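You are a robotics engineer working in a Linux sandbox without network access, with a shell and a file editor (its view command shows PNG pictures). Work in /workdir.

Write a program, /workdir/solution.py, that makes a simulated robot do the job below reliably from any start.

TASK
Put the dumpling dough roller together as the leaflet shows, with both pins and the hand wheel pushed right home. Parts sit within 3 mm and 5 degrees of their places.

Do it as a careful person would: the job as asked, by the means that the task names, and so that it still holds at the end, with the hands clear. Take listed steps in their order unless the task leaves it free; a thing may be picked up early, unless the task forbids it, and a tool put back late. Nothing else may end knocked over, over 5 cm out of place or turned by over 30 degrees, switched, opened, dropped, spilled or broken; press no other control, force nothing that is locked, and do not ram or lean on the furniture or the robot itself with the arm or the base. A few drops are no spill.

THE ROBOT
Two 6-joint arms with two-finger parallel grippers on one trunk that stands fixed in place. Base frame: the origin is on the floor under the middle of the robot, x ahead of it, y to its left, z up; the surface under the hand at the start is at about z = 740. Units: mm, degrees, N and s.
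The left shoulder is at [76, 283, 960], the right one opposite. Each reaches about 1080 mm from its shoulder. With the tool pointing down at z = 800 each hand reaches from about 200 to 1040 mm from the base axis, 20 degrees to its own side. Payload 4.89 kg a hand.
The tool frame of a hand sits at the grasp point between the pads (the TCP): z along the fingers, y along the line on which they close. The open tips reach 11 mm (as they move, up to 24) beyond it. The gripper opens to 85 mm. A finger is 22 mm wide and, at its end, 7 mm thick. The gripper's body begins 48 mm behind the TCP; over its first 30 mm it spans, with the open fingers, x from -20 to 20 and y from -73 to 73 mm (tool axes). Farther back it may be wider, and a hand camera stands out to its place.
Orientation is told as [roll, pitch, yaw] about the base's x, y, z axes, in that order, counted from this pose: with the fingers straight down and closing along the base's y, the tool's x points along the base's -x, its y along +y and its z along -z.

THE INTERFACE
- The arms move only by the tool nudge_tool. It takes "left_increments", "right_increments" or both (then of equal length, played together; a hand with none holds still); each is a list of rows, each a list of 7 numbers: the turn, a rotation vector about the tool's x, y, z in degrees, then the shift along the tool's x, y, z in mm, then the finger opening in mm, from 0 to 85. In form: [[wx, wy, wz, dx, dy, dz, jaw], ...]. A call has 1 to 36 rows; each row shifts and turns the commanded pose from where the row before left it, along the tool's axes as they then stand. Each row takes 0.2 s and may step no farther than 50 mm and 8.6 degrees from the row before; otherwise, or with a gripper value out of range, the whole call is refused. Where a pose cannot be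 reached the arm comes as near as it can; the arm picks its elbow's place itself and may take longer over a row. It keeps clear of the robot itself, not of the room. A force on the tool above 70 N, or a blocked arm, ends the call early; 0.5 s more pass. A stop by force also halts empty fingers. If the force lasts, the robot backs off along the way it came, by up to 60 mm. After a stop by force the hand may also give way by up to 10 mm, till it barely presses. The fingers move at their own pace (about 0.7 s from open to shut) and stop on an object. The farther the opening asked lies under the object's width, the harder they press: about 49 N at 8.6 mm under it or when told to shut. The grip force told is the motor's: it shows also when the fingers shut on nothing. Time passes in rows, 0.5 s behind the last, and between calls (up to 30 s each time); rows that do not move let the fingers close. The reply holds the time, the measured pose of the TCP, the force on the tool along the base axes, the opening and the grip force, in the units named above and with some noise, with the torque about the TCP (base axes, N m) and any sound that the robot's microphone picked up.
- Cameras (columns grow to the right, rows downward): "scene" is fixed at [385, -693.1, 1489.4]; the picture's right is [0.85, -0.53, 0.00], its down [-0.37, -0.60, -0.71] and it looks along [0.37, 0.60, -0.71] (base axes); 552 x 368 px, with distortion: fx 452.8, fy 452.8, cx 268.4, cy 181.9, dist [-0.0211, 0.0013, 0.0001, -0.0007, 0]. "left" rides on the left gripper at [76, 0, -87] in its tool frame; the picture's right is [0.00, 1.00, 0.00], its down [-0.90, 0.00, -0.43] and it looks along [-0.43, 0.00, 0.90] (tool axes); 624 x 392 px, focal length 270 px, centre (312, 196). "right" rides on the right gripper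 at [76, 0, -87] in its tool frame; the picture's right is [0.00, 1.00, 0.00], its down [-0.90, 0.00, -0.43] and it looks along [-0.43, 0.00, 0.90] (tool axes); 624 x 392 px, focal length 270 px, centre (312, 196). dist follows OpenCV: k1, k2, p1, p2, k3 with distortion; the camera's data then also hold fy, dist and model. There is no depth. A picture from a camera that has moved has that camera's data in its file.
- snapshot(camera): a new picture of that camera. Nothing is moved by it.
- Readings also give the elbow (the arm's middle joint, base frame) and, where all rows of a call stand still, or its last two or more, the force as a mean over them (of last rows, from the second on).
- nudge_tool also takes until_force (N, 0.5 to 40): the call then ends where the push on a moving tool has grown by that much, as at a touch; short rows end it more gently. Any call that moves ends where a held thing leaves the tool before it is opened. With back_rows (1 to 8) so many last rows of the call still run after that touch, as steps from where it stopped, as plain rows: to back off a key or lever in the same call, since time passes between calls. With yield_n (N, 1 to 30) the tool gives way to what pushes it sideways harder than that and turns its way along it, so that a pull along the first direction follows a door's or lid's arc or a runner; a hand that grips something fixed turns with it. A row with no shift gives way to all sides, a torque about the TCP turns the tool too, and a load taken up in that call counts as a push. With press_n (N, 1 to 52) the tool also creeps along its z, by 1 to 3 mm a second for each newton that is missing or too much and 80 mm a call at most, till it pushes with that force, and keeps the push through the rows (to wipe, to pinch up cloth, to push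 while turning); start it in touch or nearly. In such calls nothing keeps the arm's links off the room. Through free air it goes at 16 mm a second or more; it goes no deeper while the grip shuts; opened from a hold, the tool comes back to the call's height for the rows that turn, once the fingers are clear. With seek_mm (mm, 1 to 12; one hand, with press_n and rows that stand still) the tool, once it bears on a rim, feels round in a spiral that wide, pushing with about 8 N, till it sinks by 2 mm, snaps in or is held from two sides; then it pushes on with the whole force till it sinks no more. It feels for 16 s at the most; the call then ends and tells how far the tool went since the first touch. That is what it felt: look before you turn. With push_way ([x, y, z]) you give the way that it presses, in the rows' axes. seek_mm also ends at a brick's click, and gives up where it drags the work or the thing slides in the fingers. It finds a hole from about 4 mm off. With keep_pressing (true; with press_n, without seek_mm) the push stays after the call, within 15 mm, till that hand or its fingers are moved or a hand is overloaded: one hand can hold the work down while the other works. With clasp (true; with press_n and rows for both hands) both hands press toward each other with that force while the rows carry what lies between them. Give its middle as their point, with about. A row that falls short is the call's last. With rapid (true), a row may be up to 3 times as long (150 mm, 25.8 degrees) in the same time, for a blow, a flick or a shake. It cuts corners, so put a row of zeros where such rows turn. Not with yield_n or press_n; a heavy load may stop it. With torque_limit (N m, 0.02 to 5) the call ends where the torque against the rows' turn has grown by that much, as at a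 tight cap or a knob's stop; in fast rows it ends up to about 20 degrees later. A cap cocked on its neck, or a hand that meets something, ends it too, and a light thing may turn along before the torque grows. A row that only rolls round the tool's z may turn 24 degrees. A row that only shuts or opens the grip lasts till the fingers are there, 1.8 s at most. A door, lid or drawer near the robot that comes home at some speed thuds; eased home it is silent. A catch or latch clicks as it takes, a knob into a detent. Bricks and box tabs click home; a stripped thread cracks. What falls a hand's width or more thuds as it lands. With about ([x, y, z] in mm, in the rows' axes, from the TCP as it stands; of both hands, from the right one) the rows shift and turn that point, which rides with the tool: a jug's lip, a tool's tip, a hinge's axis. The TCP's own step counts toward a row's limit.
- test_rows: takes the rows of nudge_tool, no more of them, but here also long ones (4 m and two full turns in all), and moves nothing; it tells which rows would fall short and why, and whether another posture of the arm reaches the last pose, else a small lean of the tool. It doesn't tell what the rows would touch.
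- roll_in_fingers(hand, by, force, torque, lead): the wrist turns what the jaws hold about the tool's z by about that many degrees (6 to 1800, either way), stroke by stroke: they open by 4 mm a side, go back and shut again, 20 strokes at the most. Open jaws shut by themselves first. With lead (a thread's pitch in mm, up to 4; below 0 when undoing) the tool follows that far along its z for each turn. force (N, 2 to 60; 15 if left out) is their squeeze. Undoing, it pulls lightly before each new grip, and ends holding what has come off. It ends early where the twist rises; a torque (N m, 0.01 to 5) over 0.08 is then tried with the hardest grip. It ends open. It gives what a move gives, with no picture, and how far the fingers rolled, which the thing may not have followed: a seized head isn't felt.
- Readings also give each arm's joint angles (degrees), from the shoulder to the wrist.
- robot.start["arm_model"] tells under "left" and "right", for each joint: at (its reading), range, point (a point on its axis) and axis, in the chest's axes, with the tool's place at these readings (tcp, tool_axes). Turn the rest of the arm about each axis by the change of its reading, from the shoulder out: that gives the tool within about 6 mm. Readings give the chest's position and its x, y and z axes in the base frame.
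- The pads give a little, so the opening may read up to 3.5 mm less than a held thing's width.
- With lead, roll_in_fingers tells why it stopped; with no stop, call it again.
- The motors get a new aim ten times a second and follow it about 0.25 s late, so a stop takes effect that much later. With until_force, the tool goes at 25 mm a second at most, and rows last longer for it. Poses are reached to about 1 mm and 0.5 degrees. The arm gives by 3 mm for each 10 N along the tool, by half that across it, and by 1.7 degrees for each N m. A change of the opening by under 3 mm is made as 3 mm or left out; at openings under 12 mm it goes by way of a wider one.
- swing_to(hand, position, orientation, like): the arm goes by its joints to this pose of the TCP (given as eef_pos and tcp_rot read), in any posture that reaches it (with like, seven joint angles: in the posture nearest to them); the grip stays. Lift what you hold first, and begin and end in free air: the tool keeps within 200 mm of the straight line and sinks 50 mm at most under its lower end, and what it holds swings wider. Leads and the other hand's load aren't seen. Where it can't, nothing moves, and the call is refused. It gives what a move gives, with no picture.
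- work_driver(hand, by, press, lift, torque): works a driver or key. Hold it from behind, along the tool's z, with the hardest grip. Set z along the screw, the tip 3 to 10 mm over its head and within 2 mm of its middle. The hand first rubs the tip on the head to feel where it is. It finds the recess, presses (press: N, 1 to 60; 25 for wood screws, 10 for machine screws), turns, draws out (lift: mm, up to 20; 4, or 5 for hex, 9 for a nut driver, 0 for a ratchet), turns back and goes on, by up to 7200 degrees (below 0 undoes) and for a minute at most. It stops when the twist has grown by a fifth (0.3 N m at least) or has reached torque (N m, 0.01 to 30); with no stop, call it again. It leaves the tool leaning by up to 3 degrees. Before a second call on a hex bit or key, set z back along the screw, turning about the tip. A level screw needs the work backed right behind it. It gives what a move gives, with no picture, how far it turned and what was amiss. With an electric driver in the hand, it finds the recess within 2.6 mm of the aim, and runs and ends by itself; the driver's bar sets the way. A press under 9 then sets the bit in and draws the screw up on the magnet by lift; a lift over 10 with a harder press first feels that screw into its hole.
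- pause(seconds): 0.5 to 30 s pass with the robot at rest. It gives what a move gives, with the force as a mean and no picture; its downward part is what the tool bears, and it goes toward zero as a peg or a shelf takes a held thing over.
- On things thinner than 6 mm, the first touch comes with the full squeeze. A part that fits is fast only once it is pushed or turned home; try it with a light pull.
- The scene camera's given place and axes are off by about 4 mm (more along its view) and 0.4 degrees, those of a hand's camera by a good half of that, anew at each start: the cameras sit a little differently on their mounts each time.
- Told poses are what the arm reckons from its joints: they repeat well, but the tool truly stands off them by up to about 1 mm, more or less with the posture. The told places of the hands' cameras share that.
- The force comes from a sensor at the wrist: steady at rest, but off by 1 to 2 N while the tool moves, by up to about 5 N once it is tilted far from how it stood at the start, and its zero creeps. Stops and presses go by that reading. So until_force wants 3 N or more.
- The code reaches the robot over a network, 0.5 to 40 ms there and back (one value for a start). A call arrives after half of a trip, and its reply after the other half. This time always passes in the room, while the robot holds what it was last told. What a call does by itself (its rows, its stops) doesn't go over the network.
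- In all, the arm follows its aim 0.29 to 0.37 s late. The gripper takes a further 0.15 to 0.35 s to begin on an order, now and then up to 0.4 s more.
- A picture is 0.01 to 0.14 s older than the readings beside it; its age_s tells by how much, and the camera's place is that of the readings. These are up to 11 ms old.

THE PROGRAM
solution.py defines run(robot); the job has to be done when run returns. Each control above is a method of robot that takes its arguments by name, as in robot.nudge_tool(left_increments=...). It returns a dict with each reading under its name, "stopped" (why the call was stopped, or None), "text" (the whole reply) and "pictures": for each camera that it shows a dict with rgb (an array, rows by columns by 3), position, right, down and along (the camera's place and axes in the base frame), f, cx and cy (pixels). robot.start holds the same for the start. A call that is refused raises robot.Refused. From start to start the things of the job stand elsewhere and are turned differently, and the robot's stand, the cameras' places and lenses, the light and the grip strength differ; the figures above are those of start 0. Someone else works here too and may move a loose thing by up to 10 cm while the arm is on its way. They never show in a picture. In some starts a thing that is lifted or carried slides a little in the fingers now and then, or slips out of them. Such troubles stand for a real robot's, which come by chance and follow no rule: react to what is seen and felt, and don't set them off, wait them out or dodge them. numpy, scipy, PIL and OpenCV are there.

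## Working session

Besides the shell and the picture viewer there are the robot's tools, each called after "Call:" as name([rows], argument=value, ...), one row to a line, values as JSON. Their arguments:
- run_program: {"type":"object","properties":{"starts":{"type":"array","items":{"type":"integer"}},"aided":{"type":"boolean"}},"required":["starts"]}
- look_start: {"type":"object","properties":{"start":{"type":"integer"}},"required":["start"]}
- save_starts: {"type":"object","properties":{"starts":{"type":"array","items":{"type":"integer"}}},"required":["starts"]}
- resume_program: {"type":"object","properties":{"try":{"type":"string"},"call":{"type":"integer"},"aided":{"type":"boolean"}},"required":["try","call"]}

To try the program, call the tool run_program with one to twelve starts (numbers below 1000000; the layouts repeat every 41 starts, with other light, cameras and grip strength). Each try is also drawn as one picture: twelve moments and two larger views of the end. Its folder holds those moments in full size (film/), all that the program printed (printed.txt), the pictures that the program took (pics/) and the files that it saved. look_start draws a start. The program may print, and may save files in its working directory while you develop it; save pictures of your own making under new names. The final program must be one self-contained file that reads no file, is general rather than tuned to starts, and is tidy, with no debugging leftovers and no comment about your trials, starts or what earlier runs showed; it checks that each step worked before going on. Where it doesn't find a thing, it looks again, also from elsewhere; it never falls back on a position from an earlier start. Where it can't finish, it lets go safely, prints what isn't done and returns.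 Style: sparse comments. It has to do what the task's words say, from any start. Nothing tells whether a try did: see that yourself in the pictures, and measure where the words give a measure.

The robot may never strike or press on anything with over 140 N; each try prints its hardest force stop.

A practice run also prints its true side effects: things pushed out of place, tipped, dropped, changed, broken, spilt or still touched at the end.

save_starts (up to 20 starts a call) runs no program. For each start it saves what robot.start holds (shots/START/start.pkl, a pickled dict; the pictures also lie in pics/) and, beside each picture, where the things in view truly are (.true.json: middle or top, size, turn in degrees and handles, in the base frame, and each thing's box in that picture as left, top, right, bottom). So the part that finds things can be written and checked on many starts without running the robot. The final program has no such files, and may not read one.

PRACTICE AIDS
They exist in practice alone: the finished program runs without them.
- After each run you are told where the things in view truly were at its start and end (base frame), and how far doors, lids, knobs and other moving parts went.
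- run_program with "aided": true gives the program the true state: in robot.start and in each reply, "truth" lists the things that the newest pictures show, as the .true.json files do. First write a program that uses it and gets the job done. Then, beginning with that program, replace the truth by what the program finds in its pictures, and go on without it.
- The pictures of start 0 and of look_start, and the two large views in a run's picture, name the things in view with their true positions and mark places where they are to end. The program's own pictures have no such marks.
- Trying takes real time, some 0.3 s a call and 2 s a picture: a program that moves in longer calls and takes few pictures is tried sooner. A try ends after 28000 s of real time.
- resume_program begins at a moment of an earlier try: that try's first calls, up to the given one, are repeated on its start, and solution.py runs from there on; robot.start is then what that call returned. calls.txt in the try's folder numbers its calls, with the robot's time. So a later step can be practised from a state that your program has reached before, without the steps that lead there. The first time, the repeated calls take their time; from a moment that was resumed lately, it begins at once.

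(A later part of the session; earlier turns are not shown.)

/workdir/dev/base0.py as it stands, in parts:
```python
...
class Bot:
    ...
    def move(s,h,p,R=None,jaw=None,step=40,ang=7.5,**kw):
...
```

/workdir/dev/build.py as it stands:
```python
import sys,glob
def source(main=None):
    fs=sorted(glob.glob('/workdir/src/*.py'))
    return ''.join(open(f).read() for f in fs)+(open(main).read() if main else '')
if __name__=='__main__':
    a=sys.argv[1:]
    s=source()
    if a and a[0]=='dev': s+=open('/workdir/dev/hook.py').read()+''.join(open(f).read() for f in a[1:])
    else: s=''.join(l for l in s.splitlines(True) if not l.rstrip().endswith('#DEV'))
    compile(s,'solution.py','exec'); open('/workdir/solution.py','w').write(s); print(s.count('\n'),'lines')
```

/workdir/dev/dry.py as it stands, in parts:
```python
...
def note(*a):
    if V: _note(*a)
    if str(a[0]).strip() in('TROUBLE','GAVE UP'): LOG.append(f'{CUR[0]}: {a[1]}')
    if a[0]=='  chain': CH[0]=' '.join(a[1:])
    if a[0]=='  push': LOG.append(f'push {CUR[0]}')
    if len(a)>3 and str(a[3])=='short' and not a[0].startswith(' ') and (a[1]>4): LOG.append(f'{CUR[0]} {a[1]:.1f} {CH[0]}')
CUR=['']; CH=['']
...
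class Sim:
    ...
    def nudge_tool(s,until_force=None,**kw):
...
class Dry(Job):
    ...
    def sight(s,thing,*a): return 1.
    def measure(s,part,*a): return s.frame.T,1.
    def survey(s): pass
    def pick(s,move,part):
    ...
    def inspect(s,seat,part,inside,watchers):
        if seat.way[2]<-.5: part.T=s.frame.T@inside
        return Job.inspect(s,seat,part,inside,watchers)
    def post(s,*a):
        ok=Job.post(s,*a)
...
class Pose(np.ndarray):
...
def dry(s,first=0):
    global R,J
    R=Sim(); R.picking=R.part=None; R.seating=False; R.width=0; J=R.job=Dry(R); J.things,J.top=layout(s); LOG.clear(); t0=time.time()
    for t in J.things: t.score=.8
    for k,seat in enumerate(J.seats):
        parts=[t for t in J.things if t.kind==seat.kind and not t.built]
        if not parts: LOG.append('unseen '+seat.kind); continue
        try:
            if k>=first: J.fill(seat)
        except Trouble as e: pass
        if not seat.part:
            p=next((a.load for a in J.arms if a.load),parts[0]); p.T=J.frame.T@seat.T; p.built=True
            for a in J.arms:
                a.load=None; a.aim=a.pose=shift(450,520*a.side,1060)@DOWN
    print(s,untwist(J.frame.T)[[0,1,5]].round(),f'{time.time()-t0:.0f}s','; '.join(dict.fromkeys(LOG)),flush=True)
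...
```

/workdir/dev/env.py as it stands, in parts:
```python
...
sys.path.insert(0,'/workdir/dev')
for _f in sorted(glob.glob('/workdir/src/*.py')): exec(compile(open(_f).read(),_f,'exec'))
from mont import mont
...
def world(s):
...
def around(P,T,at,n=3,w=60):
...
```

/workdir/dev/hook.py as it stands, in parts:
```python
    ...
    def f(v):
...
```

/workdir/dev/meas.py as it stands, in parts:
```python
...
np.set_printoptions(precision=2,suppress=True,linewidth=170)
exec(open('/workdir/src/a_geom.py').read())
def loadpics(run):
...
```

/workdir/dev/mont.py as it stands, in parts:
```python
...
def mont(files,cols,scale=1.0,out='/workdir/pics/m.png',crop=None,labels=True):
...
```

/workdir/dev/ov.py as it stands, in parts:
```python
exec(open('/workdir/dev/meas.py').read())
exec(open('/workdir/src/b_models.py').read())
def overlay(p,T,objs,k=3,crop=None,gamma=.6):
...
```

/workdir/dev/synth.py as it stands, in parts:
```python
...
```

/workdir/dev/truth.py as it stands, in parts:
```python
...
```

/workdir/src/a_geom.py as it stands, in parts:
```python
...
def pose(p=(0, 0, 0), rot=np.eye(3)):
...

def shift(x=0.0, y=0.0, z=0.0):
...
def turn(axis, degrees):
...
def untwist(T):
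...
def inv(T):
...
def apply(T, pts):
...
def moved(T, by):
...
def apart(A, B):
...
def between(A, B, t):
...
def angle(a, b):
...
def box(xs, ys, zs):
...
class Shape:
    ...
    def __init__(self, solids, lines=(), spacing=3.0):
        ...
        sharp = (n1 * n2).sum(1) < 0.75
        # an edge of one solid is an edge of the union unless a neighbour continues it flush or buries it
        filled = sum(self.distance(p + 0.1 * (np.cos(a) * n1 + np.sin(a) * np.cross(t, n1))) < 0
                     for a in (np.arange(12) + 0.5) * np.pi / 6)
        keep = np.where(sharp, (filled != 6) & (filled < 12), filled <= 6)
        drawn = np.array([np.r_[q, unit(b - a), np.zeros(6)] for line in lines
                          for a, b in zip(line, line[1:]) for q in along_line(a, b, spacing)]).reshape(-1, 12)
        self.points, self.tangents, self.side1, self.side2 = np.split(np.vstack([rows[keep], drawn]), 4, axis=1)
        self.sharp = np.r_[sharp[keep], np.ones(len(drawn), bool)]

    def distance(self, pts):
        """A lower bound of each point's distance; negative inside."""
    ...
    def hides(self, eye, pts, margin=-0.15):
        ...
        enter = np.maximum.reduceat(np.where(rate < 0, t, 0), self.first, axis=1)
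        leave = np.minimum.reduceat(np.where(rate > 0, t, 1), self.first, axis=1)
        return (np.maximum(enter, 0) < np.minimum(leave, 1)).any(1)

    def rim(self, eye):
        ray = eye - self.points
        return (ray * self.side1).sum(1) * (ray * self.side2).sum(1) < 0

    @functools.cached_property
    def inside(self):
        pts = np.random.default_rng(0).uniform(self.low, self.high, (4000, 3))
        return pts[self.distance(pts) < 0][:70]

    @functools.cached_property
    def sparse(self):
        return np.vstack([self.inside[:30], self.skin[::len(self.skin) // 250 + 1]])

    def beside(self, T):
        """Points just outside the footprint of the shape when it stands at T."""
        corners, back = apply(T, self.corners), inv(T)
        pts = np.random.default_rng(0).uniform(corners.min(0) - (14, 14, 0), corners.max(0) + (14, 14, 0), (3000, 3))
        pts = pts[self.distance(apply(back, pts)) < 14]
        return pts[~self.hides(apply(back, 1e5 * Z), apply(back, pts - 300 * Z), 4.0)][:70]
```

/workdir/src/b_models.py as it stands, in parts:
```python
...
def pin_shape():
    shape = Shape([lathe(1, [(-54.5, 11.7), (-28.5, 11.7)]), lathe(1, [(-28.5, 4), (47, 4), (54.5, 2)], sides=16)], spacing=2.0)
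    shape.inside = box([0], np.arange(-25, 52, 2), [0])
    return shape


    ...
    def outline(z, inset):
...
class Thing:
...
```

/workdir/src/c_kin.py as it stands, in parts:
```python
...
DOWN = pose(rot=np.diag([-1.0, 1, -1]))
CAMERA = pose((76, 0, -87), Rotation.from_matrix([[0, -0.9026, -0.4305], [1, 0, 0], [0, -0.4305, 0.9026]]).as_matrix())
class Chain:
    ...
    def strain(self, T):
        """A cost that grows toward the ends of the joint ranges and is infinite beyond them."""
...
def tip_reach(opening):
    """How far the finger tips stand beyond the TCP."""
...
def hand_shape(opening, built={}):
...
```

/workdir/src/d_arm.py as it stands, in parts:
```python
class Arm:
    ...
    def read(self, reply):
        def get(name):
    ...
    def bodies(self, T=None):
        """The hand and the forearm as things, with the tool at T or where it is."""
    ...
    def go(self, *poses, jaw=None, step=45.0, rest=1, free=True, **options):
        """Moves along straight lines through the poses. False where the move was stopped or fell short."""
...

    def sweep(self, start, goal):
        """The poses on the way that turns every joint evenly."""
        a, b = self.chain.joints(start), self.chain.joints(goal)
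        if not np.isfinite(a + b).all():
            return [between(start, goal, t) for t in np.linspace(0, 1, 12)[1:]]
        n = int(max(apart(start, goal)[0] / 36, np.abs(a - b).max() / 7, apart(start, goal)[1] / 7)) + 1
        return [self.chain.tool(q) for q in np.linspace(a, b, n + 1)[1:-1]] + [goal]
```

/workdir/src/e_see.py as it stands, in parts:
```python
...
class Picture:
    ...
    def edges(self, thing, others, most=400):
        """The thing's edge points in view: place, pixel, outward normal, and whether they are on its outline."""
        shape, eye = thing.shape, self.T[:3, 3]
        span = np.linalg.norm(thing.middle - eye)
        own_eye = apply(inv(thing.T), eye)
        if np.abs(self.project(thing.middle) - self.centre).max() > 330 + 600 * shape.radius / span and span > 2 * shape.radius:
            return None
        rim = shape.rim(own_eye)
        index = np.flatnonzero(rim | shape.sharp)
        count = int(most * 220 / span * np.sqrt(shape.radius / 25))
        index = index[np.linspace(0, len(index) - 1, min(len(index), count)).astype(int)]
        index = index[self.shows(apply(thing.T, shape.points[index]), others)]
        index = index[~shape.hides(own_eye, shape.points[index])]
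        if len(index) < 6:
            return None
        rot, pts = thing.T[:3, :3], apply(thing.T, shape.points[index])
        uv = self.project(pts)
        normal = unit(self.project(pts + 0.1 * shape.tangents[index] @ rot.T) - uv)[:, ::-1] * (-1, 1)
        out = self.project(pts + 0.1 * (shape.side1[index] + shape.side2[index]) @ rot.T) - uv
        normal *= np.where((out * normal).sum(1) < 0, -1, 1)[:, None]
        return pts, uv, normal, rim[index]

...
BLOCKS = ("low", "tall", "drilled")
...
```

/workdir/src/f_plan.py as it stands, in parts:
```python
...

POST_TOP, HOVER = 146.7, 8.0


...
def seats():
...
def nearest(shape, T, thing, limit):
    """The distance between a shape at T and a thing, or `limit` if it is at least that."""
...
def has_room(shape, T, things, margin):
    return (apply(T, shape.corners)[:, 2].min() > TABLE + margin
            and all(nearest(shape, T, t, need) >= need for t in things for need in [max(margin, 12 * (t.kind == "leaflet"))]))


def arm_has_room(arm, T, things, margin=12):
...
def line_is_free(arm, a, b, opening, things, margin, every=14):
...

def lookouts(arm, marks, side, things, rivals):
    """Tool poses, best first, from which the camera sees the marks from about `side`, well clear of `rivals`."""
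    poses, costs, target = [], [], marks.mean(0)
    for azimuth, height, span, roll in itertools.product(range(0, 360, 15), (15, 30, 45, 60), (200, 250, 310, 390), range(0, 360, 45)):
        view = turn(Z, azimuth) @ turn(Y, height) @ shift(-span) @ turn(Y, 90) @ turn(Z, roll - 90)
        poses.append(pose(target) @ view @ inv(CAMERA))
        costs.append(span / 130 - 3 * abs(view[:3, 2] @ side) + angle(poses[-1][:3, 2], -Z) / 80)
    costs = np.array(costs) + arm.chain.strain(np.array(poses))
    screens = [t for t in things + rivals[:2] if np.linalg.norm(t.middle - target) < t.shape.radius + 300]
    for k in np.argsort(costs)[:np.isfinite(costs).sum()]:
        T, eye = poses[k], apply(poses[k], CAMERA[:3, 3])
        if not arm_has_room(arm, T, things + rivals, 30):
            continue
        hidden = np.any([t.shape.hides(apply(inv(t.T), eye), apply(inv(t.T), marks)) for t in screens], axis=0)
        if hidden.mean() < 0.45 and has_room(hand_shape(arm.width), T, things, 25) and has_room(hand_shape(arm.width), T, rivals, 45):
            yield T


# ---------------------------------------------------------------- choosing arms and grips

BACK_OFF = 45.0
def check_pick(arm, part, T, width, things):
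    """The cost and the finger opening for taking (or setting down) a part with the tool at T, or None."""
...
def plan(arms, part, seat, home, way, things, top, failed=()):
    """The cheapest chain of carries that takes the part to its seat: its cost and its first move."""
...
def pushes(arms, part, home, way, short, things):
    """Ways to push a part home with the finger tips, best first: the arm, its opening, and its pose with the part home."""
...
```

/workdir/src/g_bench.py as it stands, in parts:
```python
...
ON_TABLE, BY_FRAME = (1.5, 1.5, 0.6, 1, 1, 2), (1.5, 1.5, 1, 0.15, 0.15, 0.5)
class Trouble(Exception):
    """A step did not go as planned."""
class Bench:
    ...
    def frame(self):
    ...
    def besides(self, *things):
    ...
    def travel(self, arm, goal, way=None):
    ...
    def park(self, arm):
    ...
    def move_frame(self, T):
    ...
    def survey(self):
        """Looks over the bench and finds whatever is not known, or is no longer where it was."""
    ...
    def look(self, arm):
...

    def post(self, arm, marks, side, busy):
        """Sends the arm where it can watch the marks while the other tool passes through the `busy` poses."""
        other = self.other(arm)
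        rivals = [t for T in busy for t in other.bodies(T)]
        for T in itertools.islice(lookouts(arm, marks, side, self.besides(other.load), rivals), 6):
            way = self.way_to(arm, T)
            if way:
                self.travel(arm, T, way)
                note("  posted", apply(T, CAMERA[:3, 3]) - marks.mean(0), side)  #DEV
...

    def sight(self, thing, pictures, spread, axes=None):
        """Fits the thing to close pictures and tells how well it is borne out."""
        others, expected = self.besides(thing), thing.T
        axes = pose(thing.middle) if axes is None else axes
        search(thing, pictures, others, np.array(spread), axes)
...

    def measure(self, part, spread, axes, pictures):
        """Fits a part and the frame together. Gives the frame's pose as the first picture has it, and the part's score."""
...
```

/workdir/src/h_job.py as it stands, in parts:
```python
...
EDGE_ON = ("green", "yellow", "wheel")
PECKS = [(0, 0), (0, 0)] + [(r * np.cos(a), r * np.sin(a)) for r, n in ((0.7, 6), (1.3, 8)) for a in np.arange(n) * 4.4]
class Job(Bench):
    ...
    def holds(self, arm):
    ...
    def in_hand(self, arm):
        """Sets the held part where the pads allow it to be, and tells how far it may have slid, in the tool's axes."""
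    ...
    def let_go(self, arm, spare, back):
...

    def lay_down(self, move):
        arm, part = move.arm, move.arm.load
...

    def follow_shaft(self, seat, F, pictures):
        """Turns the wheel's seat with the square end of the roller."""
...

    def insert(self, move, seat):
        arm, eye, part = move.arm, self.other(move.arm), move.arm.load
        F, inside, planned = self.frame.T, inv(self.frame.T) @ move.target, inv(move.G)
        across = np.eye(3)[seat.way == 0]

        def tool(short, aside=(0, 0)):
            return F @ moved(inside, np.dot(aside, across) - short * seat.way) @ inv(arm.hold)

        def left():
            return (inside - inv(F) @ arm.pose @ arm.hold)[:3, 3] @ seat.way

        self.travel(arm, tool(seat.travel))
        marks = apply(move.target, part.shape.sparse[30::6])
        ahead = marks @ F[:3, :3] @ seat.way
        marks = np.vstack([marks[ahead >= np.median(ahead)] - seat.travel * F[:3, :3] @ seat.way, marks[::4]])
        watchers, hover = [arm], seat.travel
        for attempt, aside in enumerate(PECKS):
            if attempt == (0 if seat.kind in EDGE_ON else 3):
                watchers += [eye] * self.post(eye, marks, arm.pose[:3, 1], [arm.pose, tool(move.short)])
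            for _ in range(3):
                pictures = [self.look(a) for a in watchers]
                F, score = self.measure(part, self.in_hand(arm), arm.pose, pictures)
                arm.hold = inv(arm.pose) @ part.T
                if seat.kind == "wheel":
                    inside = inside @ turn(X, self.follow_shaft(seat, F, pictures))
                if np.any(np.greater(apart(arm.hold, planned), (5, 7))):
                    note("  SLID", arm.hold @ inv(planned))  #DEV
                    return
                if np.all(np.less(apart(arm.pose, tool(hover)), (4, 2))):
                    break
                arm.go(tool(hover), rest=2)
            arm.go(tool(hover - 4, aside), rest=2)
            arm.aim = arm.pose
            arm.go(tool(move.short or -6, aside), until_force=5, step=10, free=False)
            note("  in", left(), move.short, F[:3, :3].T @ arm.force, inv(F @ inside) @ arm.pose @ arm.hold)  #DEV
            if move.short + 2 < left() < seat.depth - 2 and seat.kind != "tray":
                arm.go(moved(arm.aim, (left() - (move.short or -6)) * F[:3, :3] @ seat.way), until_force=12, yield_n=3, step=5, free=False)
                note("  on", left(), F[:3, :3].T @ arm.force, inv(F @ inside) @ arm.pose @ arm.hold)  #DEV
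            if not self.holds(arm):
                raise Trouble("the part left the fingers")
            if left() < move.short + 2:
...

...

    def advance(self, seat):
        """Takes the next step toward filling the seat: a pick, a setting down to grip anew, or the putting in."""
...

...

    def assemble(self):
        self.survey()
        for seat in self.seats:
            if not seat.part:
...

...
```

View /workdir/pics/m.png

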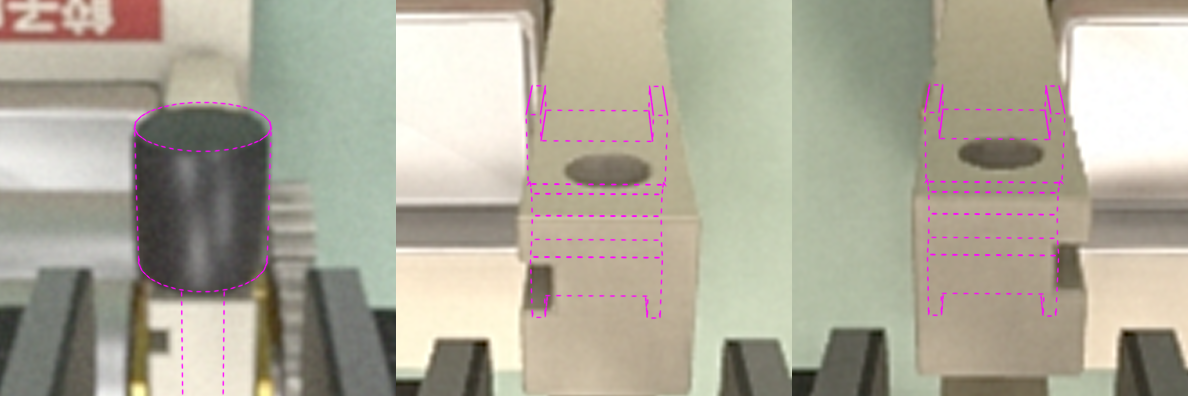

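```bash
cd /workdir && python3 - <<'EOF'
def sub(p,*pairs):
    p='/workdir/src/'+p; s=open(p).read()
    for a,b in zip(pairs[::2],pairs[1::2]):
        assert s.count(a)==1,(p,a,s.count(a)); s=s.replace(a,b)
    open(p,'w').write(s)
open('/workdir/dev/ed.py','w').write('''def sub(p,*pairs):
    p='/workdir/src/'+p; s=open(p).read()
    for a,b in zip(pairs[::2],pairs[1::2]):
        assert s.count(a)==1,(p,a,s.count(a)); s=s.replace(a,b)
    open(p,'w').write(s)
def swap(p,start,end,new):
    p='/workdir/src/'+p; s=open(p).read(); i=s.index(start); j=s.index(end,i) if end else len(s)
    open(p,'w').write(s[:i]+new+s[j:])
''')
exec(open('/workdir/dev/ed.py').read())
sub('a_geom.py','''        self.sharp = np.r_[sharp[keep], np.ones(len(drawn), bool)]
''','''        self.sharp = np.r_[sharp[keep], np.ones(len(drawn), bool)]
        self.coloured = np.ones(len(self.points), bool)
''')
sub('b_models.py','''    shape.inside = box([0], np.arange(-25, 52, 2), [0])
''','''    shape.inside, shape.coloured = box([0], np.arange(-25, 52, 2), [0]), shape.points[:, 1] > -28
''')
sub('e_see.py','''        return pts, uv, normal, rim[index]''','''        return pts, uv, normal, (rim & shape.coloured)[index]''',
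 '''and whether they are on its outline."""''','''and whether its colour ends there."""''')
sub('f_plan.py','''[max(margin, 12 * (t.kind == "leaflet"))]''','''[margin + 3 * (t.kind == "leaflet")]''')
swap('f_plan.py','def lookouts(','# ---------------------------------------------------------------- choosing','''def unseen(marks, eye, things):
    """The share of the marks that the things hide from an eye."""
    screens = [t for t in things if np.linalg.norm(t.middle - marks[0]) < t.shape.radius + 300]
    return np.any([t.shape.hides(apply(inv(t.T), eye), apply(inv(t.T), marks)) for t in screens], axis=0).mean()


def lookouts(arm, marks, side, things, rivals):
    """Tool poses, best first, from which the camera sees the marks from about `side`, well clear of `rivals`."""
    poses, costs = [], []
    for azimuth, height, span in itertools.product(range(0, 360, 15), (15, 30, 45, 60, 75), (190, 240, 300, 380)):
        view = pose(marks.mean(0)) @ turn(Z, azimuth) @ turn(Y, height) @ shift(-span) @ turn(Y, 90)
        hidden = unseen(marks, view[:3, 3], things + rivals[:2])
        for roll in range(0, 360, 45) if hidden < 0.75 else ():
            poses.append(view @ turn(Z, roll) @ inv(CAMERA))
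            costs.append(span / 130 - 3 * abs(view[:3, 2] @ side) + angle(poses[-1][:3, 2], -Z) / 80 + 5 * hidden)
    costs = np.array(costs) + arm.chain.strain(np.reshape(poses, (-1, 4, 4)))
    hand = hand_shape(arm.width)
    for k in np.argsort(costs)[:np.isfinite(costs).sum()]:
        if arm_has_room(arm, poses[k], things + rivals, 30) and has_room(hand, poses[k], things, 25) and has_room(hand, poses[k], rivals, 45):
            yield poses[k]


''')
sub('d_arm.py','''    def sweep(''','''    def feel(self, way, width):
        """Presses lightly along `way` and feels round for the opening."""
        rows = [[0.0] * 6 + [self.jaw]] * 2
        self.read(self.robot.nudge_tool(**{f"{self.hand}_increments": rows}, press_n=8, seek_mm=width,
                                        push_way=(way @ self.pose[:3, :3]).tolist()))
        self.aim = self.pose

    def sweep(''')
sub('g_bench.py','''    def post(self, arm, marks, side, busy):
        """Sends the arm where it can watch the marks while the other tool passes through the `busy` poses."""
        other = self.other(arm)
        rivals = [t for T in busy for t in other.bodies(T)]
        for T in itertools.islice(lookouts(arm, marks, side, self.besides(other.load), rivals), 6):
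''','''    def post(self, arm, part, marks, side, busy=()):
        """Sends the arm where it can watch marks on a part while the other tool passes through the `busy` poses."""
        other = self.other(arm)
        rivals = [t for T in (other.pose, *busy) for t in other.bodies(T)]
        for T in itertools.islice(lookouts(arm, marks, side, self.besides(part), rivals), 6):
''')
swap('h_job.py','    def insert(','    def advance(','''    def insert(self, move, seat):
        arm, eye, part = move.arm, self.other(move.arm), move.arm.load
        F, inside, planned = self.frame.T, inv(self.frame.T) @ move.target, inv(move.G)
        watchers, across, goal = [arm], np.eye(3)[seat.way == 0], move.short or -6

        def tool(short, aside=(0, 0)):
            return F @ moved(inside, np.dot(aside, across) - short * seat.way) @ inv(arm.hold)

        def left():
            return (inside - inv(F) @ arm.pose @ arm.hold)[:3, 3] @ seat.way

        def slide(short, **options):
            arm.go(moved(arm.aim, (left() - short) * F[:3, :3] @ seat.way), free=False, **options)

        self.travel(arm, tool(seat.travel))
        for attempt, aside in enumerate(PECKS):
            if attempt == (0 if seat.kind in EDGE_ON else 3):
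                marks = apply(move.target, part.shape.marks)
                ahead = marks @ F[:3, :3] @ seat.way
                marks = np.vstack([marks[ahead >= np.median(ahead)] - seat.travel * F[:3, :3] @ seat.way, marks[::4]])
                watchers += [eye] * self.post(eye, part, marks, arm.pose[:3, 1], [tool(move.short)])
            for _ in range(3):
                pictures = [self.look(a) for a in watchers]
                F, score = self.measure(part, self.in_hand(arm), arm.pose, pictures)
                arm.hold = inv(arm.pose) @ part.T
                if seat.kind == "wheel":
                    inside = inside @ turn(X, self.follow_shaft(seat, F, pictures))
                if np.any(np.greater(apart(arm.hold, planned), (5, 7))):
                    note("  SLID", arm.hold @ inv(planned))  #DEV
                    return
                if seat.kind == "tray":
                    # the hand has little room between the posts, so it keeps its planned lean
                    arm.hold = pose(arm.hold[:3, 3], planned[:3, :3])
                if np.all(np.less(apart(arm.pose, tool(seat.travel)), (4, 2))):
                    break
                arm.go(tool(seat.travel), rest=2)
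            if seat.kind == "tray":
                arm.go(tool(seat.travel - 4), rest=2)
                arm.go(tool(14), until_force=5, step=10, free=False)
            arm.go(tool(min(left(), seat.travel) - 4, aside), rest=2, until_force=8)
            arm.aim = arm.pose
            arm.go(tool(goal, aside), until_force=5, step=10, free=False)
            note("  in", left(), move.short, F[:3, :3].T @ arm.force, inv(F @ inside) @ arm.pose @ arm.hold)  #DEV
            if move.short + 2 < left() and seat.kind not in EDGE_ON and attempt % 3 == (seat.kind != "tray") and self.holds(arm):
                arm.feel(F[:3, :3] @ seat.way, 2.5)
                note("  felt", left(), F[:3, :3].T @ arm.force, inv(F @ inside) @ arm.pose @ arm.hold)  #DEV
            if move.short + 2 < left() < seat.depth - 2 and seat.kind != "tray":
                slide(goal, until_force=12, yield_n=3, step=5)
                note("  on", left(), F[:3, :3].T @ arm.force, inv(F @ inside) @ arm.pose @ arm.hold)  #DEV
            if not self.holds(arm):
                raise Trouble("the part left the fingers")
            if left() < move.short + 2:
                break
            slide(seat.travel, step=10)
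        else:
            raise Trouble(f"the {seat.name} does not go in")
        if left() < move.short - 1.5 and move.short:
            slide(move.short, step=5)
        if seat.kind == "pin" and not move.short:
            slide(-10, until_force=15, step=2)
        self.let_go(arm, 5, move.back)
        self.make_fast(seat, part, inside, watchers)

    def inspect(self, seat, part, inside, watchers):
        """The frame's pose, how far the part is short of its seat, and how well the pictures bear that out."""
        marks, F = apply(self.frame.T @ inside, part.shape.marks), self.frame.T
        if min(unseen(marks, apply(a.pose, CAMERA[:3, 3]), self.besides(part)) for a in watchers) > 0.8:
            self.post(watchers[0], part, marks, F[:3, 0] if seat.way[0] == 0 else F[:3, 1])
        pictures, fits, shown = [self.look(a) for a in watchers], [], (inside - inv(F) @ part.T)[:3, 3] @ seat.way
        spread = np.r_[0.5 + 3 * np.abs(seat.way), 10 if seat.kind == "wheel" else 1, 1, 1]
        for short in np.linspace(0, shown, int(max(shown, 0) / 7) + 1 + int(shown > 3)):
            part.T = self.frame.T @ moved(inside, -short * seat.way)
            F, score = self.measure(part, spread, pose(part.T[:3, 3], self.frame.T[:3, :3]), pictures)
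            fits.append((score, F, inv(F) @ part.T))
        score, F, seen = max(fits, key=lambda found: found[0])
        part.T, part.score = self.frame.T @ seen, score
        note("  seated", [round(f[0], 2) for f in fits], np.r_[(seen - inside)[:3, 3], untwist(seen @ inv(inside))[3:]])  #DEV
        return F, (inside - seen)[:3, 3] @ seat.way, score

    def make_fast(self, seat, part, inside, watchers):
        """Checks a part that has been let go in its seat, and pushes it home where it is short."""
        for attempt in range(4):
            F, short, score = self.inspect(seat, part, inside, watchers)
            if score < 0.3:
                self.things.remove(part)
                raise Trouble(f"the {seat.name} is not to be seen in its place")
            if short < (1.2 if seat.kind in ("pin", "wheel") else 2.4):
                part.built, seat.part = True, part
                return
            if attempt == 3 or seat.kind == "tray":
                return
            watchers = self.push(seat, part, F, short, 10 + 8 * attempt)

    def push(self, seat, part, F, short, force):
        way = F[:3, :3] @ seat.way
        for arm, opening, T in itertools.islice(pushes(self.arms, part, F @ seat.T, way, short, self.things), 1):
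            start, eye = moved(T, -(short + 7) * way), self.other(arm)
            note("  push", arm.hand, inv(F @ seat.T) @ T, force)  #DEV
            self.park(eye)
            self.travel(arm, start @ shift(z=-BACK_OFF))
            arm.go(jaw=opening)
            arm.go(start, until_force=6)
            # the wheel takes its roller along, so it is pushed no farther than its place
            arm.go(moved(T, (force / 8 + 4 * (seat.kind != "wheel")) * way), until_force=force, step=2, rest=2, free=False)
            note("  pushed", (arm.pose - T)[:3, 3] @ way, bool(arm.stopped), F[:3, :3].T @ arm.force)  #DEV
            part.T = moved(part.T, (short + min((arm.pose - T)[:3, 3] @ way, 0)) * way)
            arm.go(start, start @ shift(z=-BACK_OFF), step=10)
            marks, side = apply(part.T, part.shape.marks), np.cross(way, Z if abs(way[2]) < 0.7 else F[:3, 1])
            return [arm] + [eye] * self.post(eye, part, marks, side)
        raise Trouble(f"the {seat.name} cannot be pushed home")

''')
sub('a_geom.py','''    def beside(''','''    @functools.cached_property
    def marks(self):
        return self.skin[::len(self.skin) // 40 + 1]

    def beside(''')
EOF
(python3 dev/dry.py 36 10 39 & python3 dev/dry.py 11 24 22; wait) 2>&1 | tail | cut -c1-300
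```

```text
36 [796.   0. -90.] 49s 
11 [855. -97. -19.] 72s low wheel 4.6 r30 r30; square-ended roller 5.8 l3 l0 r0 r0; tall wheel 5.2 l0 l0 r15 r15; hand wheel 23.5 r0 r11 l79 l24 r69 r60; hand wheel 18.4 l79 l24 r69 r60; hand wheel 7.6 r69 r60
10 [ 763. -146.   14.] 55s hand wheel: no grip serves for the hand wheel
24 [671.  68.  10.] 51s pin gear: no grip serves for the pin on the gear side; hand wheel 4.9 l45 l45
39 [747. -23.  12.] 54s hand wheel 12.2 r0 r11 r75 r15; hand wheel 7.2 r75 r15
22 [710. -66. -16.] 48s low wheel 4.6 l15 l15; hand wheel: no grip serves for the hand wheel
```

```bash
cd /workdir && python3 - <<'EOF'
p='dev/dry.py'; s=open(p).read()
s=s.replace('''        return Job.inspect(s,seat,part,inside,watchers)
''','''        s.true=part.T
        try: return Job.inspect(s,seat,part,inside,watchers)
        finally: s.true=None
''').replace('''    def measure(s,part,*a): return s.frame.T,1.
''','''    true=None
    def measure(s,part,*a):
        if s.true is not None: part.T=s.true
        return s.frame.T,1.
''')
open(p,'w').write(s)
EOF
cat > /tmp/x.py <<'EOF'
def assemble(job):
    F=job.frame.T; arm=job.arms[1]; job.park(job.arms[0]); robot=arm.robot
    def say(n):
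        r=robot.snapshot(camera='scene'); t=[(t['centre'],t['yaw'],t['tilt']) for t in r.get('truth',[]) if t['name']=='dough roller frame']
        note(n,inv(F)@arm.pose,arm.force,arm.width,arm.stopped,t)
    best=None
    for flip in (0,180):
        G=shift(-56.2,0,122+tip_reach(76))@turn(Z,flip)@DOWN
        c=arm.chain.strain(F@G)
        if best is None or c<best[0]: best=c,G
    G=best[1]
    job.travel(arm,F@G@shift(z=-45)); arm.go(jaw=85); arm.go(F@G,until_force=7); arm.go(jaw=60,rest=3,free=False); say('gripped')
    for up in (6,11,15,18):
        arm.go(moved(F@G,up*Z),step=3,rest=3,free=False); say(f'up{up}')
    B=moved(F,(-40,0,0)); arm.go(moved(B@G,18*Z),step=8,rest=3,free=False); say('pulled')
    B2=moved(B,(-20,50,0)); arm.go(moved(B2@G,18*Z),step=8,rest=3,free=False); say('side')
    B3=B2@turn(Z,-50); arm.go(*[moved(between(B2,B3,t)@G,18*Z) for t in (.2,.4,.6,.8,1)],step=8,rest=3,free=False); say('turned')
    arm.go(B3@G,step=3,rest=3,free=False); say('down'); note('wanted',B3)
    arm.go(jaw=85,rest=3,free=False); say('open'); arm.go(arm.aim@shift(z=-45),step=10); say('clear')
Job.assemble=assemble
EOF
python3 dev/resume.py 018_start10 0 /tmp/x.py
```

```text
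1750 lines
resume 018_start10 call 34 flour tray
```

Call:
resume_program(try="018_start10", call=34, aided=true)

```text
start 10: the program ran to its end; ended at 108 s after 26 calls; force stops 0; side effects: none; picture: runs/020_start10/film.png
truly, at the start (base frame, mm): dough roller frame middle [763.0, -146.0, 813.0], turned 14.0 degrees; low bearing block middle [577.0, 265.0, 755.0], turned -90.0 degrees; tall bearing block middle [640.0, 203.0, 769.0], turned 170.0 degrees; drilled bearing block middle [577.0, 115.0, 762.0], turned -90.0 degrees; locking pin middle [504.0, -399.0, 749.0], turned -11.0 degrees; low bearing block middle [652.0, 265.0, 755.0], turned -90.0 degrees; tall bearing block middle [681.0, 338.0, 762.0], turned -176.0 degrees; drilled bearing block middle [817.0, 45.0, 755.0], turned -105.0 degrees; locking pin middle [562.0, -437.0, 760.0], turned 6.0 degrees; square-ended roller shaft middle [730.0, 189.0, 776.0], turned -90.0 degrees; plain roller shaft middle [847.0, 244.0, 768.0], turned 90.0 degrees; red hand wheel middle [780.0, -464.0, 806.0], turned -90.0 degrees; flour tray middle [634.0, -321.0, 759.0], turned 177.0 degrees; yellow guard plate middle [695.0, -325.0, 806.0], turned -90.0 degrees; green outlet plate middle [785.0, -325.0, 806.0], turned -90.0 degrees; grey parts board middle [695.0, 190.0, 758.0], turned -90.0 degrees
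truly, at the end (base frame, mm): dough roller frame middle [694.0, -84.0, 813.0], turned -32.0 degrees; low bearing block middle [577.0, 265.0, 755.0], turned -90.0 degrees; tall bearing block middle [640.0, 203.0, 769.0], turned 170.0 degrees; drilled bearing block middle [577.0, 115.0, 762.0], turned -90.0 degrees; locking pin middle [504.0, -399.0, 749.0], turned -11.0 degrees; low bearing block middle [652.0, 265.0, 755.0], turned -90.0 degrees; tall bearing block middle [681.0, 338.0, 762.0], turned -176.0 degrees; drilled bearing block middle [817.0, 45.0, 755.0], turned -105.0 degrees; locking pin middle [562.0, -437.0, 760.0], turned 6.0 degrees; square-ended roller shaft middle [730.0, 189.0, 776.0], turned -90.0 degrees; plain roller shaft middle [847.0, 244.0, 768.0], turned 90.0 degrees; red hand wheel middle [780.0, -464.0, 806.0], turned -90.0 degrees; flour tray middle [634.0, -321.0, 759.0], turned 177.0 degrees; yellow guard plate middle [695.0, -325.0, 806.0], turned -90.0 degrees; green outlet plate middle [785.0, -325.0, 806.0], turned -90.0 degrees; grey parts board middle [695.0, -390.0, 763.0], turned -90.0 degrees
Not in place: flour tray, low block on the gear side, low block on the wheel side, square-ended roller, tall block on the gear side, tall block on the wheel side, plain roller, drilled block on the gear side, drilled block on the wheel side, pin on the gear side, pin on the wheel side, green plate, yellow plate, hand wheel.
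```

```bash
cd /workdir && cut -c1-220 $(ls -d runs/* | tail -1)/notes.txt
```

```text
c34 p0 t0   TEXT taken
c34 p0 t0   TEXT taken
c39 p1 t78 gripped [-56.1 0.2 136.6 -0.1 179.9 0.0] [-0.9 0.2 1.0] 75.90 None [([763.0, -146.0, 813.0], 14.0, 0)]
c41 p2 t80 up6 [-56.1 -0.0 136.7 0.3 -179.8 -0.2] [-1.8 1.9 -15.0] 75.90 None [([763.0, -146.0, 813.0], 14.0, 0)]
c43 p3 t81 up11 [-55.7 -0.5 137.5 0.4 -179.6 -0.2] [2.2 1.3 -24.3] 75.90 None [([763.0, -146.0, 814.0], 15.0, 0)]
c45 p4 t83 up15 [-55.1 -1.1 141.1 0.7 -179.7 -0.2] [3.1 1.2 -24.9] 75.90 None [([762.0, -147.0, 816.0], 15.0, 2)]
c47 p5 t85 up18 [-55.0 -0.8 144.3 0.4 -179.7 -0.2] [2.9 1.2 -25.6] 75.90 None [([761.0, -147.0, 817.0], 15.0, 3)]
c49 p6 t87 pulled [-94.2 8.4 153.8 0.7 180.0 0.0] [3.9 -0.9 -26.3] 75.90 None [([717.0, -150.0, 820.0], 14.0, 6)]
c51 p7 t90 side [-102.3 58.1 156.4 2.7 180.0 -1.1] [0.4 -9.8 -19.7] 76.80 None [([697.0, -109.0, 822.0], 9.0, 6)]
c53 p8 t95 turned [-80.9 104.5 154.9 -73.8 -164.1 -0.3] [4.9 3.2 -25.1] 76.80 None [([697.0, -87.0, 819.0], -30.0, 4)]
c55 p9 t98 down [-84.2 110.5 147.9 -74.5 -163.4 -1.2] [-14.7 10.8 0.4] 76.80 None [([695.0, -84.0, 815.0], -32.0, 1)]
c55 p9 t98 wanted [703.2 -95.9 740.1 0.0 0.0 -35.7]
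c57 p10 t101 open [-83.3 109.9 149.4 -74.3 -163.6 -1.0] [-0.2 -0.7 0.6] 85.20 None [([694.0, -84.0, 813.0], -32.0, 0)]
c59 p11 t103 clear [-82.5 104.7 181.5 -75.8 -163.1 0.0] [-0.4 -0.6 0.0] 85.20 None [([694.0, -84.0, 813.0], -32.0, 0)]
```

```bash
cd /workdir
python3 - <<'EOF'
exec(open('/workdir/dev/ed.py').read())
s=open('/workdir/src/f_plan.py').read()
s+='''

def awkwardness(arms, F, things, top):
    """What it would cost to fit the larger parts with the frame standing at F."""
    furniture, total = [Thing("frame", F)] + [t for t in things if t.kind in FURNITURE], []
    for seat in seats():
        if seat.kind not in BLOCKS + ("pin",):
            parts = [t for t in things if t.kind == seat.kind and not t.built]
            total += [min(40, plan(arms, part, seat, F @ seat.T, F[:3, :3] @ seat.way, furniture, top)[0]) for part in parts]
    return np.array(total)


def drags(arms, frame, things):
    """Better places for the frame, likeliest first, each with an arm and the tool poses that drag it there."""
    things, places = [t for t in things if t is not frame], []
    for dx, dy, yaw in itertools.product(range(-180, 21, 20), range(-120, 121, 20), range(-105, 106, 15)):
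        T = moved(frame.T, (dx, dy, 0)) @ turn(Z, yaw)
        cost = np.hypot(dx, dy) / 80 + abs(yaw) / 60 + max(0, T[0, 3] - 740) / 25 + abs(T[1, 3]) / 120 + 6 * max(0, T[0, 0] - 0.2)
        places.append((cost, T))
    holds = [shift(x, 0, 124) @ turn(Y, tilt) @ turn(Z, flip) @ DOWN @ shift(z=-tip_reach(POSTS_WIDTH))
             for x in (-56.2, 56.2) for tilt in (0, -15, 15, -30, 30) for flip in (0, 180)]
    gaps, offered = [nearest(frame.shape, frame.T, t, 60) - 2 for t in things], []
    for _, goal in sorted(places, key=lambda place: place[0])[:400]:
        if any(np.all(np.less(apart(goal, T), (45, 25))) for T in offered):
            continue
        way = np.array([between(frame.T, goal, t) for t in np.linspace(0, 1, 9)])
        if not all(nearest(frame.shape, T, t, need) >= need for T, wish in zip(way[::-1], [50] + [20] * 7)
                   for t, now in zip(things, gaps) for need in [min(now, 20 if t.kind in FURNITURE else wish)]):
            continue
        options = [(arm.chain.strain(way @ G).max() + angle(G[:3, 2], -Z) / 30 - ((way[0] @ G - way[0]) * (goal - way[0]))[:2, 3].sum() / 6000,
                    arm, way @ G) for arm in arms for G in holds]
        for cost, arm, tools in sorted(options, key=lambda option: option[0]):
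            if np.isfinite(cost) and check_pick(arm, frame, tools[0], POSTS_WIDTH, things) and all(
                    line_is_free(arm, T, T @ shift(z=-BACK_OFF), 85, things, 12, 45) for T in tools[1:]):
                offered.append(goal)
                yield goal, arm, tools
                break
'''
open('/workdir/src/f_plan.py','w').write(s)
sub('f_plan.py','''POST_TOP, HOVER = 146.7, 8.0
''','''POST_TOP, POSTS_WIDTH, HOVER = 146.7, 75.8, 8.0
FURNITURE = ("leaflet", "left board", "right board")
''')
sub('h_job.py','''    def assemble(self):
        self.survey()
''','''    def drag_frame(self, arm, tools):
        """Takes the frame by two posts, raises that side a little and draws it along like a barrow."""
        self.park(self.other(arm))
        G = inv(self.frame.T) @ tools[0]
        self.travel(arm, tools[0] @ shift(z=-BACK_OFF))
        arm.go(jaw=85)
        frame = Thing("frame", self.frame.T)
        score = self.sight(frame, [self.look(arm)], BY_FRAME, others=self.besides(self.frame))
        note("  frame", score, inv(self.frame.T) @ frame.T)  #DEV
        if score > 0.5 and arm.go(frame.T @ G, until_force=7):
            arm.go(jaw=POSTS_WIDTH - 15, rest=3, free=False)
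            if abs(arm.width - POSTS_WIDTH) < 3:
                arm.go(moved(arm.aim, 9 * Z), step=3, rest=2, free=False)
                arm.go(*[moved(T, 9 * Z) for T in tools[1:]], step=8, rest=2, free=False)
                note("  dragged", inv(tools[-1]) @ arm.pose, arm.force, arm.stopped)  #DEV
                arm.aim = arm.pose
                arm.go(moved(arm.aim, (tools[0] - arm.aim)[2, 3] * Z), step=2, rest=2, yield_n=5, free=False)
                note("  down", inv(tools[-1]) @ arm.pose, arm.force, arm.stopped)  #DEV
                self.move_frame(arm.pose @ inv(G))
            arm.go(jaw=85, rest=3, free=False)
        arm.go(arm.aim @ shift(z=-BACK_OFF), step=10)
        self.park(arm)
        self.survey()

    def make_room(self):
        """Moves the frame where it stands too far off, or too close to the leaflet, to be built up."""
        for _ in range(3):
            now = awkwardness(self.arms, self.frame.T, self.things, self.top)
            note("awkward", now)  #DEV
            if now.max(initial=0) < 11:
                return
            options = [(awkwardness(self.arms, goal, self.things, self.top).sum() + k, goal, arm, tools)
                       for k, (goal, arm, tools) in enumerate(itertools.islice(drags(self.arms, self.frame, self.things), 4))]
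            note("  options", *[x for o in options for x in (o[0], untwist(o[1])[[0, 1, 5]])])  #DEV
            cost, _, arm, tools = min(options, key=lambda option: option[0], default=(np.inf,) * 4)
            if cost > now.sum() - 7:
                return
            self.drag_frame(arm, tools)

    def assemble(self):
        self.survey()
        self.make_room()
''')
sub('g_bench.py','''    def sight(self, thing, pictures, spread, axes=None):
        """Fits the thing to close pictures and tells how well it is borne out."""
        others, expected = self.besides(thing), thing.T
''','''    def sight(self, thing, pictures, spread, axes=None):
        """Fits the thing to close pictures and tells how well it is borne out."""
        others, expected = self.besides(thing), thing.T
''')
sub('h_job.py','''        frame = Thing("frame", self.frame.T)
        score = self.sight(frame, [self.look(arm)], BY_FRAME, others=self.besides(self.frame))
        note("  frame", score, inv(self.frame.T) @ frame.T)  #DEV
        if score > 0.5 and arm.go(frame.T @ G, until_force=7):
''','''        score = self.sight(self.frame, [self.look(arm)], BY_FRAME)
        note("  frame", score, inv(tools[0]) @ self.frame.T @ G)  #DEV
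        if score > 0.5 and arm.go(self.frame.T @ G, until_force=7):
''')
p='dev/dry.py'; s=open(p).read()
s=s.replace('''    for k,seat in enumerate(J.seats):
''','''    if first==0 or first==14: J.make_room()
    for k,seat in enumerate(J.seats):
        if first==14: break
''').replace('''    def lay_down(''','''    def drag_frame(s,arm,tools):
        R.width=POSTS_WIDTH; R.part=s.frame; R.picking=Pose(tools[0]); LOG.append('drag '+arm.hand)
        try: Job.drag_frame(s,arm,tools)
        finally: R.picking=None
    def lay_down(''').replace('''    if a[0]=='  push':''','''    if a[0]=='awkward' and a[1].max()>11: LOG.append(str(a[1].round()))
    if a[0]=='  options': LOG.append(' '.join(str(np.round(x)) for x in a[1:]))
    if a[0]=='  push' and 'hand' not in CUR[0]:''')
open(p,'w').write(s)
EOF
(python3 dev/dry.py -f14 10 11 13 21 & python3 dev/dry.py -f14 39 22 3 35; wait) 2>&1 | tail -20 | cut -c1-330; python3 dev/why.py 24:9 28:10
```

```text
39 [747. -23.  12.] 2s 
22 [670. -26. -91.] 7s [ 1.  0.  0.  0.  0. 40.]; 1.0 [670. -26. -91.] 2.0 [690. -46.  89.] 3.0 [670. -86. -91.] 4.0 [610.  -6. -91.]; drag left
3 [749. -52. -67.] 1s 
35 [ 855. -174.  -95.] 1s 
10 [ 723. -106.   89.] 11s [ 1.  0.  1.  0.  0. 40.]; 1.0 [ 723. -106.   89.] 12.0 [ 743. -126.  -76.] 3.0 [683. -66.  74.] 4.0 [643. -26.  89.]; drag right
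11 [735. -57. -79.] 8s [ 1.  6.  0.  0.  0. 22.]; 2.0 [735. -57. -79.] 3.0 [ 735. -117.  -79.] 4.0 [ 735.  -57. -109.] 5.0 [675. -57. -79.]; drag right
13 [737. -23. 116.] 34s [40.  4. 40.  1.  6.  1.]; 42.0 [737. -23. 116.] 43.0 [737. -83. 116.] 44.0 [737.  -3.  86.] 46.0 [737. -23. 146.]; drag left; [ 1.  0. 40.  0.  0.  1.]; 42.0 [737. -23. 116.] 43.0 [737. -23.  86.] 45.0 [737. -23. 146.] 45.0 [677. -23. 116.]
21 [727. -52.  78.] 9s [ 1.  0.  1.  0.  0. 22.]; 1.0 [727. -52.  78.] 2.0 [727. -52. 108.] 3.0 [667. -12.  93.] 4.0 [727. -32. 138.]; drag left
## 24 pin on the gear side [671.  68.  10.]
pin [ 415. -211.  749.] x [0.69 0.72 0.  ] z [0. 0. 1.] near [('right board', 21)]
   left {'table': 430, 'ok': 9, 'reach': 11} [(0, 8), (0, 23), (15, 8), (15, 23), (30, 23)]
   right {'table': 430, 'ok': 20} [(0, 8), (0, 23), (15, 8), (15, 23), (30, 23)]
pin [ 548. -288.  767.] x [ 0. -1.  0.] z [0. 0. 1.] near [('right board', -3)]
   left {'table': 48, 'reach': 161, 'arm': 53, 'right board': 73, 'ok': 95, 'self': 19, 'wheel': 1} [(0, 23), (15, 23), (20, 23), (25, 23), (30, 23), (36, 23)]
   right {'table': 48, 'arm': 45, 'right board': 134, 'ok': 67, 'reach': 150, 'self': 5, 'wheel': 1} [(0, 23), (15, 23), (20, 23), (25, 23), (30, 23), (36, 23)]
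  seat left {'reach': 1414, 'hover': 1736}
  seat right {'reach': 1080, 'hover': 2070}
## 28 pin on the wheel side [758. -27. -93.]
pin [ 554. -479.  753.] x [-0.47  0.88  0.  ] z [0. 0. 1.] near [('right board', -3)]
   left {'table': 368, 'reach': 82} []
   right {'table': 368, 'right board': 68, 'reach': 2, 'self': 4, 'arm': 8} []
  seat left {'reach': 1798, 'arm': 16, 'pin': 27, 'frame': 24, 'ok': 1144, 'back': 141}
  seat right {'reach': 1538, 'frame': 60, 'pin': 14, 'ok': 1397, 'back': 121, 'arm': 20}
```

```bash
cd /workdir && python3 - <<'EOF'
exec(open('/workdir/dev/ed.py').read())
swap('f_plan.py','def awkwardness(','def drags(','''def awkwardness(arms, F, things, top):
    """What it would cost to fit each part but the blocks with the frame standing at F."""
    things, costs = [Thing("frame", F)] + [t for t in things if t.kind not in BLOCKS + ("frame",)], []
    for seat in seats():
        for part in [t for t in things if t.kind == seat.kind][:1]:
            costs.append(min(40, plan(arms, part, seat, F @ seat.T, F[:3, :3] @ seat.way, things, top)[0]))
            things.remove(part)
    return np.array(costs)


''')
sub('h_job.py','''now.max(initial=0) < 11''','''now.max(initial=0) < 7''','''now.sum() - 7''','''now.sum() - 5''')
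EOF
cat > /tmp/t.py <<'EOF'
exec(open('/workdir/dev/env.py').read())
arms,P,T,top=world(13)
mont(around(P,T,(960,216,768),3,70),3)
EOF
python3 /tmp/t.py; sed -i 's/a\[1\].max()>11/a[1].max()>7/' dev/dry.py; python3 dev/dry.py -f14 24 39 1 | cut -c1-250
```

```text
24 [671.  68.  85.] 9s [ 1.  0.  0. 40.  0.  0.  0.  5.]; 1.0 [671.  68.  85.] 2.0 [671.  68. -80.] 3.0 [611.  68.  85.] 10.0 [611.  68. -80.]; drag left
39 [727.  -3. -78.] 10s [ 1.  0.  0.  0.  0.  0.  0. 10.]; 2.0 [727. -23.  87.] 2.0 [727.  -3. -78.] 10.0 [727.  -3. 117.] 4.0 [667. -23.  87.]; drag left
1 [676.  51.   9.] 22s [1. 0. 0. 2. 0. 0. 0. 9.]; 12.0 [676.  51.  84.] 13.0 [676.  51. -81.] 14.0 [636.  11.  84.] 15.0 [696.  -9.  84.]
```

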